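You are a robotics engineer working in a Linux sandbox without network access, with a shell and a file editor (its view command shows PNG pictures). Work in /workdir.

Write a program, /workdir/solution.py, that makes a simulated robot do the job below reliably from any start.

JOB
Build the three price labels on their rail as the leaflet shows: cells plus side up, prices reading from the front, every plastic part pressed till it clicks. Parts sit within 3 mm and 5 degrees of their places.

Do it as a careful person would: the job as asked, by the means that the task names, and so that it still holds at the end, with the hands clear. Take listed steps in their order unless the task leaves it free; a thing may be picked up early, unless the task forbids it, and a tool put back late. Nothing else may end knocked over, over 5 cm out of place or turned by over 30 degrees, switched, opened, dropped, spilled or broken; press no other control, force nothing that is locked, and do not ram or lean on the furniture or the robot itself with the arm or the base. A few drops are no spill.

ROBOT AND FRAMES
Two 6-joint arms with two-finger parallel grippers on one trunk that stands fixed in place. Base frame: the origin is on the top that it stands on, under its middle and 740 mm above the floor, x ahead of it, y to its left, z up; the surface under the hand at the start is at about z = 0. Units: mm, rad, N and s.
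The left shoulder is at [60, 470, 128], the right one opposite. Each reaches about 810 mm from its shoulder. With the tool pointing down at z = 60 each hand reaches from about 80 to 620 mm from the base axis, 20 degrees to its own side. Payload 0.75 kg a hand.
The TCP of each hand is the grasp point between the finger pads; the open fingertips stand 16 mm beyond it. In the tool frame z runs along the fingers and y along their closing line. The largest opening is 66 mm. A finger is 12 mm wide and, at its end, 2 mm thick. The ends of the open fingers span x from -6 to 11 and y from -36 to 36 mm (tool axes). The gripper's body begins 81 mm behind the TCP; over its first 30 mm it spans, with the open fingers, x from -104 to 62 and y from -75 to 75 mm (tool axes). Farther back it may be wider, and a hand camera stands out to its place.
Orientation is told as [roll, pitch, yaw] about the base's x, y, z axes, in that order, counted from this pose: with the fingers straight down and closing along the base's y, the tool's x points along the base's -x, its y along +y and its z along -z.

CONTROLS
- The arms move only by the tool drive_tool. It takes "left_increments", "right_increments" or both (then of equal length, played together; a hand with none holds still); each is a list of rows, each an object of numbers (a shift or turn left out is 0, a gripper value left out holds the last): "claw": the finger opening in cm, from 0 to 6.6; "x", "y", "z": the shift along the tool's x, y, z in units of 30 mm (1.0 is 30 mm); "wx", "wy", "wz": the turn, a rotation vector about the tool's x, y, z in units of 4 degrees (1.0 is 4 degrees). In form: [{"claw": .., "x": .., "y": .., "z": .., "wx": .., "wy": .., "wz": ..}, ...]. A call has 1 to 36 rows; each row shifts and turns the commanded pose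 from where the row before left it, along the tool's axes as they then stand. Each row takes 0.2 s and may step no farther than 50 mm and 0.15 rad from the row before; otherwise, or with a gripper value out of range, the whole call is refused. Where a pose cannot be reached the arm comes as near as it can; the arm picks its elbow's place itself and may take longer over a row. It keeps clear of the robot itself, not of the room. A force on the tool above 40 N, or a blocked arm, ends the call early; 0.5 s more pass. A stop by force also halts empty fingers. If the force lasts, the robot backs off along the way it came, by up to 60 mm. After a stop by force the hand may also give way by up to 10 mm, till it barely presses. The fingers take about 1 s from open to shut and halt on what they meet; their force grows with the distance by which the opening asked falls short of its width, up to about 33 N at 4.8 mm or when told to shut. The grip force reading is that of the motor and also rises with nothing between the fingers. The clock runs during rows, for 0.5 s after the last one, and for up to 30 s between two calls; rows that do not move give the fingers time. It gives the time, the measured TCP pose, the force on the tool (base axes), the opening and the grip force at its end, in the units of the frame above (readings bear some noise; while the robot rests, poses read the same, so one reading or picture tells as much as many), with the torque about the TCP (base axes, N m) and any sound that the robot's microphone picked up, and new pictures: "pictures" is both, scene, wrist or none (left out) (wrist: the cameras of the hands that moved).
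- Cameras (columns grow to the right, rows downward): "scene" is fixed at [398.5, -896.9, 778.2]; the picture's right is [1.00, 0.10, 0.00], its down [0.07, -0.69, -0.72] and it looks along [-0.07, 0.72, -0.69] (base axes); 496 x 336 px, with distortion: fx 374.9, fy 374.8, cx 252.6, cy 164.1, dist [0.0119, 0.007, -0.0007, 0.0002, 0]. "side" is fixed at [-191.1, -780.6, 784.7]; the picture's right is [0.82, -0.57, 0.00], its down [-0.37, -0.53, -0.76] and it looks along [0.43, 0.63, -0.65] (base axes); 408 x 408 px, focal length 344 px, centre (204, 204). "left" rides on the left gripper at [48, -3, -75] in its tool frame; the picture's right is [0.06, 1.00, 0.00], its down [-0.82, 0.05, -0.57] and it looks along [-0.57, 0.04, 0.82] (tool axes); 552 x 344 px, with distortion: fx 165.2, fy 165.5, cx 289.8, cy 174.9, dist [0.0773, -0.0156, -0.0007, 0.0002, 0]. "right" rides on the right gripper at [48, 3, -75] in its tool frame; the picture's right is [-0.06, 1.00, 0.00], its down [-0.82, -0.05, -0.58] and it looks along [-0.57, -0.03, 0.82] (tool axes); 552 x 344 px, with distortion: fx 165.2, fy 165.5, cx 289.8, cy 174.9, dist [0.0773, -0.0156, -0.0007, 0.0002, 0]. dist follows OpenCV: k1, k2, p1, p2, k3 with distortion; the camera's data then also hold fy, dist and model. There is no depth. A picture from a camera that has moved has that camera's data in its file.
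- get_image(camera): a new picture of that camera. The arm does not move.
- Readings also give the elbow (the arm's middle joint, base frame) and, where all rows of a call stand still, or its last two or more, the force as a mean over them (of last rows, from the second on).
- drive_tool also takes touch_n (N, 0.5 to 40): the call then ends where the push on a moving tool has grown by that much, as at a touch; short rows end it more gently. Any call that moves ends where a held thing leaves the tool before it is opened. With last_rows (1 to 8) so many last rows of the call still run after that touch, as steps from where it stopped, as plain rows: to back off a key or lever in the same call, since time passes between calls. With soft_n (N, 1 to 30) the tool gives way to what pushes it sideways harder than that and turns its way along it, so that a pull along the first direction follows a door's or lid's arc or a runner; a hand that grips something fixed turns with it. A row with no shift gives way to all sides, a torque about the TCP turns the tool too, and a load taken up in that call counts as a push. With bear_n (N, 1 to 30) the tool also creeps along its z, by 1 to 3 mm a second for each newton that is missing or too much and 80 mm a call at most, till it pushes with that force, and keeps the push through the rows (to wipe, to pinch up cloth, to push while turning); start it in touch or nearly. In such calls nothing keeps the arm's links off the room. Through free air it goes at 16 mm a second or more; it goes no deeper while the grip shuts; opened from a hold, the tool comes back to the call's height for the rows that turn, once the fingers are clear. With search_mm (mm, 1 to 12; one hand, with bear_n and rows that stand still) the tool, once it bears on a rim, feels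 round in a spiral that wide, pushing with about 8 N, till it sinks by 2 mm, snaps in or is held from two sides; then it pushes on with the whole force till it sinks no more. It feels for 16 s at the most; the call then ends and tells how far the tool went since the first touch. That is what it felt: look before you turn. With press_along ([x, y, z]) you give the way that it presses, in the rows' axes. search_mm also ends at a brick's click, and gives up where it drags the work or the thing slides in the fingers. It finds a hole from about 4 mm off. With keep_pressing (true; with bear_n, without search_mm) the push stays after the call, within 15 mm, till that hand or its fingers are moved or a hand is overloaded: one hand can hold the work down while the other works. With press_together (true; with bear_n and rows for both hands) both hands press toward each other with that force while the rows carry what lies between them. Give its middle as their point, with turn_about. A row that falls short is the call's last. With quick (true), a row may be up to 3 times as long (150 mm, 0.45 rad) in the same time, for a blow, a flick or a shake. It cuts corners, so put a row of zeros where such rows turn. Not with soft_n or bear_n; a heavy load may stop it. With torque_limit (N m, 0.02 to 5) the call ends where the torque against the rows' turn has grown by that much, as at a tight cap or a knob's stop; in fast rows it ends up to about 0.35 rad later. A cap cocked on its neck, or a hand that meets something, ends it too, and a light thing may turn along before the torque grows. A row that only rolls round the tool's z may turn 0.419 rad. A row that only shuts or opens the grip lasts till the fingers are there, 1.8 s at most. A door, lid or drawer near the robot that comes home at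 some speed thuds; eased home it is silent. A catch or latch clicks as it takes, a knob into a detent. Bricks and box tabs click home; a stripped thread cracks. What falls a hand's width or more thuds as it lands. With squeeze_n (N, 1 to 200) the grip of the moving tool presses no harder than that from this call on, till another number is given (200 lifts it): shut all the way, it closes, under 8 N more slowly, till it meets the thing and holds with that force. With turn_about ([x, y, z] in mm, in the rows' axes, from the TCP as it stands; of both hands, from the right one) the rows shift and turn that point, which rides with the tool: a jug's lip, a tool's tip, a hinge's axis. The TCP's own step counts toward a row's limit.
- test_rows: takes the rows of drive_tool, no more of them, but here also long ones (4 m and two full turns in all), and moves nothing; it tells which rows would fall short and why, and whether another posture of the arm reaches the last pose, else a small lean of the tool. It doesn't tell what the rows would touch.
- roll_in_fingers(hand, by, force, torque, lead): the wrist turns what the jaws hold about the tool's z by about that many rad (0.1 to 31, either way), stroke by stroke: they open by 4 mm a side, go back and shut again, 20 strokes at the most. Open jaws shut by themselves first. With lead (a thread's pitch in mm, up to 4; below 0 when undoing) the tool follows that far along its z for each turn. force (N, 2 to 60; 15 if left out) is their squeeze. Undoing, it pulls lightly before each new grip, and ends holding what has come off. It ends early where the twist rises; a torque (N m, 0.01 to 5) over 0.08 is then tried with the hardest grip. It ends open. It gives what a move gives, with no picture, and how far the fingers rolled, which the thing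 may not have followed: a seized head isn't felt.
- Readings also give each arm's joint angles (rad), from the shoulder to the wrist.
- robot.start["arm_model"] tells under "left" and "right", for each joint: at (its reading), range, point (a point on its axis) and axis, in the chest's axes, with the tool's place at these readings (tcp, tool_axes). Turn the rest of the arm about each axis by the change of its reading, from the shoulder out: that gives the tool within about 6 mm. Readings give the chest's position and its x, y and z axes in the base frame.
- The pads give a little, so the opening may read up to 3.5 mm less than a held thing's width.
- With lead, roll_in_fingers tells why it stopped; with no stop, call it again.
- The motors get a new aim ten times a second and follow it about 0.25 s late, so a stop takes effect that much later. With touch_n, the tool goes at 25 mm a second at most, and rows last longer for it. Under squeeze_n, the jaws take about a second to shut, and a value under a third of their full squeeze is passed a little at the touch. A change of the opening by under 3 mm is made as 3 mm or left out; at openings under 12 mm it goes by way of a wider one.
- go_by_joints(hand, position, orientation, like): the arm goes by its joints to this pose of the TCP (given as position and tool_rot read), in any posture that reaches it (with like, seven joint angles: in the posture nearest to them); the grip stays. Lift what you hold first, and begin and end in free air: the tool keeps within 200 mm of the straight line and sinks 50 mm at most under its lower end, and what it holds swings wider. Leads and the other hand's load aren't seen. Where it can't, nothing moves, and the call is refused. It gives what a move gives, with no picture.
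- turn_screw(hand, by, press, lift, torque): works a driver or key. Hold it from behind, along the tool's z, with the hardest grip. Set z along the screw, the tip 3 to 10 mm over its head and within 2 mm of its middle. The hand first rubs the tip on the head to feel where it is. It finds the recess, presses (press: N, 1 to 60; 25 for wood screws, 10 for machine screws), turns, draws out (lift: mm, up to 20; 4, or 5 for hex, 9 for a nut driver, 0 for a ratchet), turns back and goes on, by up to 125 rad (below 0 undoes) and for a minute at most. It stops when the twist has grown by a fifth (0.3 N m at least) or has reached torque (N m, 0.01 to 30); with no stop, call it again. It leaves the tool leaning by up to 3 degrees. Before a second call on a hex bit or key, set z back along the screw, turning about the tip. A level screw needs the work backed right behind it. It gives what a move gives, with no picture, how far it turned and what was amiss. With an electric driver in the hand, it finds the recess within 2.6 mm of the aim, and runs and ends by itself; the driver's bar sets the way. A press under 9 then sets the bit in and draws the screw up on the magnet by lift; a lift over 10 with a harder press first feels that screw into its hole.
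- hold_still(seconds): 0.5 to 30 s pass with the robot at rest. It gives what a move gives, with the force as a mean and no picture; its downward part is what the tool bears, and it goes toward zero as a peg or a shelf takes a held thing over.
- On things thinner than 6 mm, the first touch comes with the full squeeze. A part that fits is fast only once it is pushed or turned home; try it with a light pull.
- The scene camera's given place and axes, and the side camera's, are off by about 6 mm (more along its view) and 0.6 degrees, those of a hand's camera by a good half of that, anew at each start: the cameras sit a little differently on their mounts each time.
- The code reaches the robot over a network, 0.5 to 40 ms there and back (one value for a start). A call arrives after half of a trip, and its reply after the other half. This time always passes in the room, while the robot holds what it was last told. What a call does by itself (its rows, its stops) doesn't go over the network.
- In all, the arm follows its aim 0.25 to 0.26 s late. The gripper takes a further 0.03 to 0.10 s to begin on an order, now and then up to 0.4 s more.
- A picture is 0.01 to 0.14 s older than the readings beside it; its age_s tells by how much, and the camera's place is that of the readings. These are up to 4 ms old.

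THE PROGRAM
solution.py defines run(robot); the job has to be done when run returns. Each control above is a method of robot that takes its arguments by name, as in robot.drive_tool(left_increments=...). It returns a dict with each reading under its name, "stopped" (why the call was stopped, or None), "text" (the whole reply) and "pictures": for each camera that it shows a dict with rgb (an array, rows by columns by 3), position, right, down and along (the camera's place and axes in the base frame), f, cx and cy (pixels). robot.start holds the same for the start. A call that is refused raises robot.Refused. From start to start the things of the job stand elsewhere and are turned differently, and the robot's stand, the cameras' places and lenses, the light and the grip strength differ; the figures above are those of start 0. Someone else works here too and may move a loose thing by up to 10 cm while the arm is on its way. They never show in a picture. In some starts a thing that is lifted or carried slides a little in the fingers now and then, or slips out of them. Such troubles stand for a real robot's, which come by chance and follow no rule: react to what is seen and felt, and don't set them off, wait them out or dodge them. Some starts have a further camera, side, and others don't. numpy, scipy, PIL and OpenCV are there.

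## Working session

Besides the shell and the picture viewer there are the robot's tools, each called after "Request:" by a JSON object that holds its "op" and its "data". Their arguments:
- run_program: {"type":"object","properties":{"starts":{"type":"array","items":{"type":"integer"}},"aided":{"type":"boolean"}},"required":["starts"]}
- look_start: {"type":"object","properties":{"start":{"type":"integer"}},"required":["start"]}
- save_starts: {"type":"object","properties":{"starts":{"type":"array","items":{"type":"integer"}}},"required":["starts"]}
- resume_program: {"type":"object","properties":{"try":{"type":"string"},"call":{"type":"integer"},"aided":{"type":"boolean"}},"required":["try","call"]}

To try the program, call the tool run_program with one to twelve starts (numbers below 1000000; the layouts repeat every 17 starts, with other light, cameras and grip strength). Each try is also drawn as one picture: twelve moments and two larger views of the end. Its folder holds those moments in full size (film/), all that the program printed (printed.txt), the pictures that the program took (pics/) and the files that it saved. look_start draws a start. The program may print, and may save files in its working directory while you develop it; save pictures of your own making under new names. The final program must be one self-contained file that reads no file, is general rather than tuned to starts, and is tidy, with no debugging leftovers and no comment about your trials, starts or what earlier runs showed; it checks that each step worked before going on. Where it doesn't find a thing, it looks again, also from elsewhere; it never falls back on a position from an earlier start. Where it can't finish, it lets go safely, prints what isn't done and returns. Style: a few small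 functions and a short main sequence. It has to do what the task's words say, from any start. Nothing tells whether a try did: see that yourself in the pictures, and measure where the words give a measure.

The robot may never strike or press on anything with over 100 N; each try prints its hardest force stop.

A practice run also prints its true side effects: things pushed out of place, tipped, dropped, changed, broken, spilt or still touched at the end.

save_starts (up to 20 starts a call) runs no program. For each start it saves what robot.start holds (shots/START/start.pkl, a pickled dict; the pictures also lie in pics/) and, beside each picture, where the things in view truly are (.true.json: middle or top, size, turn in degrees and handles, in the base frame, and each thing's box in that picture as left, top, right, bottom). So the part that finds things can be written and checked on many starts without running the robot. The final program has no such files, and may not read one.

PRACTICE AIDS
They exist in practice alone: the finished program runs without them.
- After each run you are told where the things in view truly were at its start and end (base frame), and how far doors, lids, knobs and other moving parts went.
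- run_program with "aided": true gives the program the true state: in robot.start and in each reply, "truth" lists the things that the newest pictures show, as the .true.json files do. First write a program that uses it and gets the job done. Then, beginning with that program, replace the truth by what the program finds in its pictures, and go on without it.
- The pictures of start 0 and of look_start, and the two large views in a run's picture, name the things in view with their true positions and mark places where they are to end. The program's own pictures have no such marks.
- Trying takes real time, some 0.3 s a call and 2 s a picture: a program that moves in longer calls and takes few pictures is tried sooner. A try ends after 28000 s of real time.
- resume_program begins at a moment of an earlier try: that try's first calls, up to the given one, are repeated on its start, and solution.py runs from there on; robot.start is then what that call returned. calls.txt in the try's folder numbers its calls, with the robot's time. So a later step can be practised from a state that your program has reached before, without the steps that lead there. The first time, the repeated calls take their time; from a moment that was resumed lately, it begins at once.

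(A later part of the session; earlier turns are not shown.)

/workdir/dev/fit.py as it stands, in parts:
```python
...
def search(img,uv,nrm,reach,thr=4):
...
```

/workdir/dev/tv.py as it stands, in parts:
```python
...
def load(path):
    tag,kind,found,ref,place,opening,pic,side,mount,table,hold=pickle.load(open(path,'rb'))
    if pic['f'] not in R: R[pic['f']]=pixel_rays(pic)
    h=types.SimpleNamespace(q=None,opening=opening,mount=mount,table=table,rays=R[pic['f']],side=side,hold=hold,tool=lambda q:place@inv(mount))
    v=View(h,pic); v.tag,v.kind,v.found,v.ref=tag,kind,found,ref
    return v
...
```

```bash
cd /workdir; f(){ echo "== $1 $2"; grep -B$3 -A$4 -m1 "$2" runs/035_start$1/out.txt | sed 's/  */ /g' | cut -c1-${5:-150}; }; f 52 'pink display: stopped' 6 8 330; python - <<'EOF'
import glob,re,numpy as np
num=lambda l:[float(x) for x in re.findall(r'-?\d+\.\d*',l)]
T=[];tl=[]
for f in sorted(glob.glob('runs/035_*/out.txt')):
    L=open(f).read().split('\n')
    for i,l in enumerate(L):
        if 'tamped' in l: T.append(num(l)); tl.append(L[i+2].split()[5] if 'TRUTH' in L[i+2] else '?')
T=np.array(T); print(T.mean(0).round(1),T.std(0).round(1),T.min(0),T.max(0)); print(' '.join(tl))
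EOF
grep -E 'plan cell|down|lowered|pressed|tamped|^cell|TRUTH|CHECK|seat' runs/035_start53/out.txt | awk '/CHECKPOINT s4/{p=1} /CHECKPOINT s9/{p=0} p' | sed 's/  */ /g; s/ rail.*//' | cut -c1-110 | head -100
```

```text
== 52 pink display: stopped
 plan pink display right [3.14 0. ] [0. 0.] seat 1.0
 #975 sight r 1 [ 1.58 -0.53 -0.07 0.03 -0.1 -0.02] 0.99/180 w66.0 norail 1.00/36
 #977 sight r 1 [ 0.06 0.05 -0.51 -0.03 -0.01 0.02] 0.98/181 w66.0 norail 0.00/0
 down 0 [ 0.78 -2.05 -0. 0.58 -0.02 0.04] [-4.8, -2.0, 0.9]
 #993 hold r 1 [-0.21 0.13 -0.4 -0.38 0.03 -0.16] 1.00/171 w49.2 norail 0.00/0
 #996 drive_tool stopped in row 11 (right hand): the held thing left the tool; the commanded pose is now the measured one
pink display: stopped in row 11 (right hand): the held thing left the tool; the commanded pose is now the measured one
 plan pink display right [0. 0.] [0. 0.] seat 0.1
 untracked [ 3.78 1.18 0.12 -0.02 0. 0.38] 0.39 False
 #1008 sight r 0 0.39/72 w65.3 rail [ 0.26 -0.68 0.04 0.02 0.07 0.04] 0.88/1170
pink display: it is not as it was last seen
SURVEY {'orange display': [[-19.0, -316.0, 1.0]], 'end cap': [[132.0, 161.0, 1.0], [-78.0, -137.0, 1.0]], 'cell': [[3.0, -1.0, 15.0]]}
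CHECKPOINT survey3 1070
pink display: it was not found
SURVEY {'orange display': [[-18.0, -315.0, -1.0]], 'end cap': [[133.0, 160.0, 1.0], [-77.0, -137.0, 0.0]]}
[ 0.9 -0.2 -0.3 -0.   1.1 -0.1 -0.8  0.4 17.2] [0.9 0.4 0.7 0.3 0.3 0.2 1.5 2.  1.7] [-0.54 -1.33 -3.14 -1.07  0.66 -0.52 -4.   -3.9  13.5 ] [ 3.14  0.77  0.63  0.78  2.41  0.35  2.3   4.4  22.5 ]
0 0 0 0 0 0 0 0 0 0 0 0 0 0 0 0 0 0 0 0 0 9 0 0 0 0 0 0 0 0 0 0 0 0 0 0 0 3 0 0 9 7 11 10 0 0 0 0 0 0
CHECKPOINT s4 848
 plan cell right [0. 0.] [ 0. -0.79] seat 0.9
 down 1 [ 1.15 -0.17 0.95 0.6 0.87 0.24] [-0.1, -2.3, 0.2]
 lowered 1.1 [-0.22 2.82 3.12 8.72 0.23 0.02] [-3.2, 0.5, 8.4]
 pressed [-1.76 2.22 3.12 7.64 -0.13 0.33] [-0.1, 3.2, 12.4]
 pressed [-3.38 2.14 2.29 6.35 -0.69 0.88] [1.1, 4.8, 11.6]
 pressed [-4.19 1.64 2.43 5.01 -1.76 0.76] [-0.4, 5.0, 11.6]
 lowered 2.7 [-0.19 1.48 4.69 9.35 0.44 0.03] [-3.4, -3.0, 8.0]
 lowered 1.2 [ 0.37 2.99 3.23 9.44 0.32 -0.04] [-0.2, -4.1, 8.4]
 pressed [-1.51 -1.28 4.21 7.64 0.3 0.31] [-1.8, 1.1, 15.7]
 lowered 2.7 [ 0.18 1.88 4.67 9.31 0.64 -0.15] [-0.5, -0.8, 9.3]
cell: it does not go in
 plan cell right [ 0. -0.15] [ 0. -0.39] seat 2.7
 down 0 [ 0.49 0.96 0.7 -0.21 0.6 0.24] [-2.9, -4.5, 1.7]
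 lowered 0.8 [ 0.56 1.94 2.82 8.53 0.21 -0.05] [-1.5, -2.4, 7.4]
 pressed [ 0.76 1.41 2.79 7.39 -0.41 0.68] [4.0, 9.8, 10.5]
 pressed [ 0.88 1.29 2.77 6.25 -0.77 0.74] [4.0, 10.4, 9.7]
 pressed [ 1.12 0.97 3.84 5.17 -1.22 0.42] [4.1, 9.1, 8.7]
 lowered 1.1 [0.47 2.17 3.06 8.7 0.07 0.09] [-2.0, -2.6, 8.3]
 pressed [ 0.69 1.38 2.86 7.73 -0.49 0.31] [1.5, 5.0, 11.3]
 pressed [ 0.68 1.18 3.06 6.7 -0.97 0.56] [3.3, 6.4, 10.0]
 pressed [ 0.39 -2.52 4.01 4.9 -1.18 0.11] [-0.4, 1.9, 14.6]
 lowered 1.1 [0.5 1.29 3.13 9.15 0.63 0.11] [-2.5, -6.6, 9.8]
 pressed [0.64 0.61 2.94 8.17 0.41 0.02] [3.1, 4.7, 13.1]
 pressed [ 0.65 0.59 3.17 7.43 -0.02 0.18] [2.5, 5.1, 12.4]
 pressed [ 0.95 0.22 3.49 6.53 -0.38 0.46] [2.8, 7.0, 12.4]
 tamped [ 1.98 -1.04 -2.06 0.04 0.98 -0.03] [0.1, -1.0, 14.5]
 #1243 seat r 1 [ 0.25 0.06 0.39 0.37 -0.17 -0. ] 1.00/48 w66.1
 TRUTH [280.0, -76.0, 31.0] 60.0 3 [28.0, 34.0]
CHECKPOINT s5 1243
 plan cell right [0. 0.] [0. 0.] seat 0.3
 down 2 [-0.19 -0.18 -0.31 -0.14 0.46 -0.09] [0.7, 0.2, 1.6]
 lowered 0.7 [-1.19 2.06 2.69 9.24 0.77 0.38] [-0.4, -0.8, 1.9]
 pressed [ 0.02 -0.74 0.23 7.93 0.22 0.14] [0.3, 3.5, 12.6]
 tamped [ 0.38 -0.02 -0.19 0.11 0.97 -0.08] [-0.6, -0.1, 18.1]
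 #1334 seat r 1 [ 0.07 -0.15 0.05 0.11 0.03 0. ] 1.00/48 w66.1
 TRUTH [280.0, -143.0, 31.0] -53.0 0 [28.0, 33.0]
CHECKPOINT s6 1334
 plan cell right [0. 0.] [0. 0.] seat 0.4
 down 0 [ 1.24 0.6 0.02 -0.75 1.3 -0.05] [-0.6, -0.5, 1.4]
 lowered 0.3 [-0.09 0.36 2.32 8.66 0.81 0.05] [-1.5, -2.1, 0.3]
 pressed [ 0.01 -0.88 0.54 7.42 0.69 0.27] [0.2, 3.1, 14.3]
 tamped [ 0.37 0.19 -0.61 -0.23 0.99 -0.22] [-1.5, 0.0, 17.4]
 #1405 seat r 1 [-0.13 -0.19 0.03 0.05 0.02 0. ] 1.00/48 w66.1
 TRUTH [280.0, -176.0, 31.0] -30.0 0 [28.0, 33.0]
CHECKPOINT s7 1405
 plan cell right [0. 0.] [ 0. -0.79] seat 0.8
 down 0 [ 1.06 -0.16 0.63 0.26 1.34 0.02] [-0.5, -1.2, 0.7]
 lowered 0.9 [-0.91 2.43 2.92 9.99 0.49 -0.11] [-3.3, 1.0, 5.3]
 pressed [-1.01 2.24 3.11 8.8 0.12 0.15] [-0.4, 5.4, 15.1]
 pressed [-1.34 2.19 3.4 7.43 -0.22 0.35] [1.3, 6.8, 14.7]
 pressed [-1.87 1.47 3.86 5.76 -0.76 0.53] [-2.4, 4.8, 16.8]
 lowered 0.9 [-0.7 2.55 2.86 9.88 1.4 -0.23] [-2.1, -0.3, 3.2]
 pressed [-0.91 2.17 2.88 8.8 1.25 0.25] [-0.6, 4.9, 16.0]
 pressed [-1.23 1.98 3.09 7.65 1.01 0.29] [-0.2, 5.2, 16.3]
 pressed [-1.64 0.74 3.66 5.93 0.45 0.49] [-1.0, 4.4, 14.4]
 tamped [ 0.72 -1.33 -0.95 0.76 1.22 -0.29] [-2.4, -0.1, 17.1]
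 #1526 seat r 1 [-1.85 1.6 0.11 0.14 -0.08 0. ] 1.00/48 w65.5
 TRUTH [278.0, -242.0, 33.0] -29.0 9 [27.0, 38.0]
CHECKPOINT s8 1526
 plan cell right [0. 0.3] [ 0. -0.79] seat 4.2
 down 1 [ 0.78 0.49 -0.11 -0.14 0.97 -0.02] [-1.2, -0.3, 0.8]
 lowered 0.7 [-0.18 1.21 2.7 8.69 1.01 -0.18] [-1.2, -1.4, 4.4]
 pressed [-0.78 -0.15 1.86 7.52 0.98 0.15] [-4.0, 1.7, 17.3]
 pressed [-0.88 -0.15 1.63 6.43 0.84 -0.02] [-2.2, 3.7, 20.0]
 pressed [-0.85 -0.11 1.59 5.23 0.53 0. ] [-0.9, 4.6, 18.4]
 tamped [ 1.21 -0.45 -3.14 0.21 0.81 -0.08] [-2.5, -1.7, 22.5]
 #1613 seat r 1 [-0.58 -3.2 0.28 0.17 -0.1 -0. ] 1.00/48 w66.1
 TRUTH [279.0, -280.0, 34.0] -4.0 7 [30.0, 39.0]
 #1615 seat r 1 [-0.49 -3.12 0.18 0.16 -0.08 -0. ] 1.00/48 w66.1
 TRUTH [279.0, -280.0, 34.0] -4.0 7 [30.0, 39.0]
cell: it does not sit right
 plan cell right [0. 0.] [0. 0.] seat 0.2
cell: the fingers do not get down beside it
 plan cell right [0. 0.] [ 0. -0.39] seat 0.4
 down 0 [-0.9 0.37 -2.49 -0.15 0.51 -0.16] [-4.2, -2.1, 12.2]
 lowered -0.5 [-0.64 0.91 1.53 9.16 1.51 -0.17] [-1.4, -0.6, 1.1]
 pressed [-2.03 -0.1 -0.21 8.08 1.44 0.25] [1.0, 6.3, 12.7]
 pressed [-2.17 -0.56 -0.95 6.87 0.94 0.28] [-0.1, 4.4, 14.5]
 tamped [-0.25 -0.32 -2.74 -0.08 1.19 -0.23] [1.0, 4.4, 17.7]
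 #1719 seat r 1 [-5.08 -2.69 -0.11 0.07 -0.16 -0. ] 1.00/48 w65.5
 TRUTH [275.0, -280.0, 34.0] 3.0 11 [28.0, 40.0]
 #1721 seat r 1 [-4.97 -2.62 -0.18 0.01 -0.15 -0. ] 1.00/48 w65.5
 TRUTH [275.0, -280.0, 34.0] 3.0 11 [28.0, 40.0]
cell: it does not sit right
 plan cell right [0. 0.] [0. 0.39] seat 0.6
cell: the fingers do not get down beside it
 plan cell right [0. 0.] [ 0. -0.79] seat 0.6
cell: the fingers do not get down beside it
 plan cell right [0. 0.15] [0. 0.] seat 0.8
 down 0 [ 0.79 0.35 -0.26 -0.65 0.71 0.02] [-1.9, -1.4, 3.8]
 lowered 0.9 [-0.01 1.99 2.84 9.02 0.9 -0.14] [-0.1, 0.4, 0.3]
 pressed [ 0.31 -4.49 1.13 7.01 0.96 0.2 ] [-0.6, 0.2, 13.5]
 lowered 0.9 [0.91 2.13 2.9 8.59 0.44 0.01] [-0.1, -1.0, 1.0]
 pressed [ 0.24 -2.95 0.2 6.83 0.85 0.23] [1.4, 2.5, 12.1]
 tamped [ 0.19 -0.68 -2.11 -0.53 1.14 -0.28] [-0.1, 1.3, 18.3]
 #1859 seat r 1 [ 0.6 -2.16 -0.07 -0.03 -0.02 -0. ] 1.00/48 w66.1
 TRUTH [281.0, -279.0, 34.0] 6.0 10 [29.0, 39.0]
```

View /workdir/runs/035_start52/film.png

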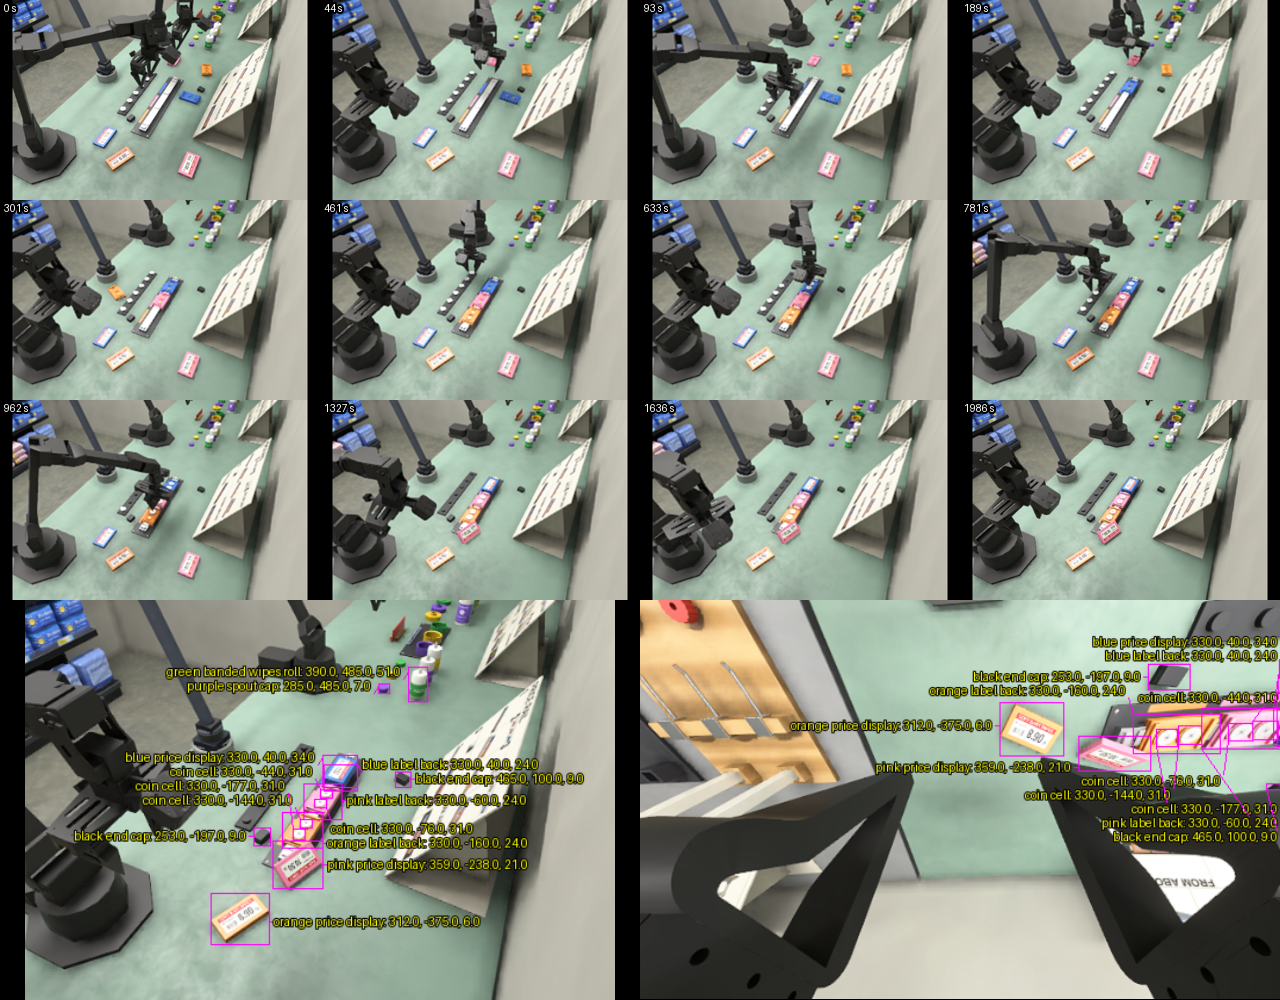

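```bash
cd /workdir
python - <<'EOF'
import pickle,numpy as np
np.set_printoptions(precision=2,suppress=True,linewidth=200,floatmode='fixed',sign=' ')
way,lead,q,mv,J,n,reach,rel,arm=map(np.array,zip(*pickle.load(open('/workdir/v/fr.pkl','rb'))))
def rob(A,b):
    w=np.ones(len(b))
    for _ in range(10):
        c=np.linalg.lstsq(A*w[:,None],b*w,rcond=None)[0]; r=b-A@c; w=1/np.sqrt(1+(r/4)**2)
    return c,r
for j in range(6):
    k=(way[:,j]!=0)&(abs(mv[:,j])>.004); w=way[k,j]; s1=np.sin(q[k,1]); s2=np.sin(q[k,1]+q[k,2]); o=1+0*w
    for name,A in (('const',np.c_[o,w]),('grav',np.c_[o,s1,s2,w,w*s1,w*s2]),('reach',np.c_[o,reach[k]/1e3,w,w*reach[k]/1e3]),('s1',np.c_[o,s1,w,w*s1])):
        if j not in (1,2) and name!='const': continue
        c,r=rob(A,lead[k,j]*1e3); print(j,name,c,'mad',round(1.48*np.median(abs(r)),2),k.sum())
print(q[:,1].min(),q[:,1].max(),np.percentile(q[:,1],[5,25,50,75,95]))
EOF
grep -E 'plan cell|down|lowered|pressed|tamped|^cell|TRUTH|CHECK|seat' runs/035_start46/out.txt | awk '/CHECKPOINT s5/{p=1} /CHECKPOINT s7/{p=0} p' | sed 's/  */ /g; s/ rail.*//' | cut -c1-110 | head -48
```

```text
0 const [-0.35  4.74] mad 2.51 1649
1 const [-16.33  11.90] mad 6.11 3064
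1 grav [ -2.44 -15.19 -11.11   4.98   7.14   5.23] mad 2.91 3064
1 reach [  3.23 -47.71   2.53  21.77] mad 2.84 3064
1 s1 [-12.49 -15.61   9.88   7.11] mad 3.06 3064
2 const [-9.39  8.80] mad 3.9 3177
2 grav [-2.50 -0.82 -7.47  5.52 -1.69  3.73] mad 3.73 3177
2 reach [-7.71 -4.59 10.03 -3.48] mad 3.76 3177
2 s1 [-9.24 -1.27  8.95 -1.31] mad 3.78 3177
3 const [ 0.91  1.48] mad 2.41 1913
4 const [-0.43  1.76] mad 3.48 3166
5 const [-0.48  4.07] mad 3.58 2405
-0.573735541758811 1.0762382000810486 [-0.45  0.01  0.32  0.57  0.87]
CHECKPOINT s5 498
 plan cell right [0. 0.] [ 0. -1.18] seat 1.6
 down 0 [-0.06 -0.18 0.74 0.52 0.43 -0.01] [0.3, -3.5, 0.5]
 lowered 0.9 [ 0.25 2.52 2.93 9.03 -0.06 -0.08] [-0.5, -1.3, 3.0]
 pressed [-1.22 0.96 3.36 7.71 -0.29 0.38] [2.7, 7.7, 13.2]
 pressed [-0.62 -1.74 5.12 6.47 -0.85 0.04] [-1.1, 0.2, 16.6]
 lowered 0.9 [ 0.03 2.67 2.88 9.38 0.28 -0.01] [-0.7, -1.2, 3.9]
 pressed [-0.33 2.38 3.06 8.36 -0.18 0.13] [1.8, 6.7, 10.0]
 pressed [-1.48 1.87 4.84 7.37 -0.71 0.67] [-0.2, 6.6, 14.7]
 pressed [-0.73 -6.25 5.14 4.91 -1.19 0.36] [-1.0, 0.9, 15.8]
 lowered 1.0 [-0.23 1.75 2.99 8.86 -0.26 -0.04] [-0.4, -0.3, 2.6]
 pressed [-0.31 1.23 2.89 8.03 -0.62 0.2 ] [0.9, 3.9, 12.6]
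 pressed [-0.42 1.23 3.17 7.35 -1.11 0.51] [2.3, 9.0, 11.6]
 pressed [-0.24 1.2 3.45 6.53 -1.64 0.43] [3.0, 10.0, 10.9]
 lowered 4.1 [-0.04 1.57 6.1 9.21 0.23 -0.22] [-3.0, -4.5, 10.1]
cell: it does not go in
 plan cell right [0. 0.] [ 0. -0.39] seat 0.8
 down 0 [ 0.73 -0.37 0.84 0.06 0.66 -0.11] [-1.3, -2.1, 2.4]
 lowered 0.8 [-1.67 1.95 2.79 9.66 0.75 0.07] [-1.8, -2.5, 1.6]
 pressed [-2.32 0.75 2.53 8.35 0.22 0.23] [0.0, 2.9, 14.9]
 pressed [-2.47 0.85 2.88 7.33 -0.23 0.32] [1.9, 5.5, 16.0]
 pressed [-2.83 0.81 3.19 6.29 -0.97 0.36] [-0.2, 3.7, 14.2]
 lowered 1.0 [ 0.9 2.67 2.97 9.87 0.38 -0.19] [-1.5, 0.0, 2.0]
 pressed [0.85 2.41 2.95 9.2 0.1 0.2 ] [2.4, 7.9, 13.4]
 pressed [ 0.67 -2.18 3.91 7.5 -0.03 -0.05] [0.3, 3.8, 16.8]
 lowered 1.4 [0.27 1.8 3.41 8.3 0.35 0.09] [-2.0, -3.1, 11.6]
 pressed [ 0.27 -3.43 3.97 6.57 0.11 0.27] [0.4, 0.4, 16.3]
 lowered 2.1 [0.05 1.69 4.09 7.93 0.21 0.08] [-2.2, -5.0, 9.4]
 pressed [-0.52 -4.01 4.19 6.18 0.16 0.03] [-0.1, 1.1, 16.9]
cell: it does not go in
 plan cell right [ 0. -0.15] [ 0. -0.39] seat 2.0
 down 0 [ 0.55 0.32 0.14 -0.08 0.71 0.06] [-2.1, -1.0, 2.4]
 lowered 1.8 [ 0.31 1.88 3.8 9.27 0.33 -0.11] [-1.0, -2.8, 10.5]
 pressed [ 0.54 -1.52 3.4 7.85 0.13 0.37] [1.3, 2.4, 14.8]
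 tamped [ 1.66 -0.04 0. 0.41 1.43 -0.25] [0.5, 3.2, 18.2]
 #976 seat r 1 [ 0.26 -0.39 0.17 0.21 -0.06 -0. ] 1.00/48 w66.1
 TRUTH [230.0, -94.0, 31.0] 37.0 0 [28.0, 33.0]
CHECKPOINT s6 976
 plan cell right [0. 0.] [ 0. -0.39] seat 0.4
 down 1 [-0.2 0.24 0.28 0.02 0.63 0.09] [-0.8, -1.7, 1.4]
 lowered 0.5 [-1.01 2.57 2.55 9.51 0.33 0.02] [-1.3, -1.5, 4.7]
 pressed [-2.81 0.7 2.5 8.13 0.27 0.25] [-0.6, 3.7, 14.9]
 pressed [-1.98 -0.62 2.83 6.89 -0.55 0.11] [-1.1, 3.4, 16.9]
 tamped [-0.26 -0.27 -1.34 -0.09 0.91 -0.44] [-0.1, 0.5, 20.4]
 #1069 seat r 1 [-1.75 -1.29 -0.13 -0.04 0.08 0. ] 1.00/48 w66.1
 TRUTH [228.0, -128.0, 32.0] -45.0 9 [28.0, 37.0]
```

```bash
cd /workdir && wc -l dev/src/*.py && cat dev/build.sh && cat dev/sol_stub.py
```

```text
  130 dev/src/a_geo.py
  205 dev/src/b_see.py
  268 dev/src/c_hand.py
  221 dev/src/d_bench.py
  242 dev/src/e_job.py
 1066 total
cd /workdir/dev; cat src/a_geo.py src/b_see.py src/c_hand.py src/d_bench.py src/e_job.py > core.py; grep -v '# dbg$' core.py > final.py; echo "from rec import trace, fmt, checkpoint, truth" >> core.py
import sys; sys.path.insert(0,'/workdir/dev'); import stub
def run(robot): stub.go(robot)
```

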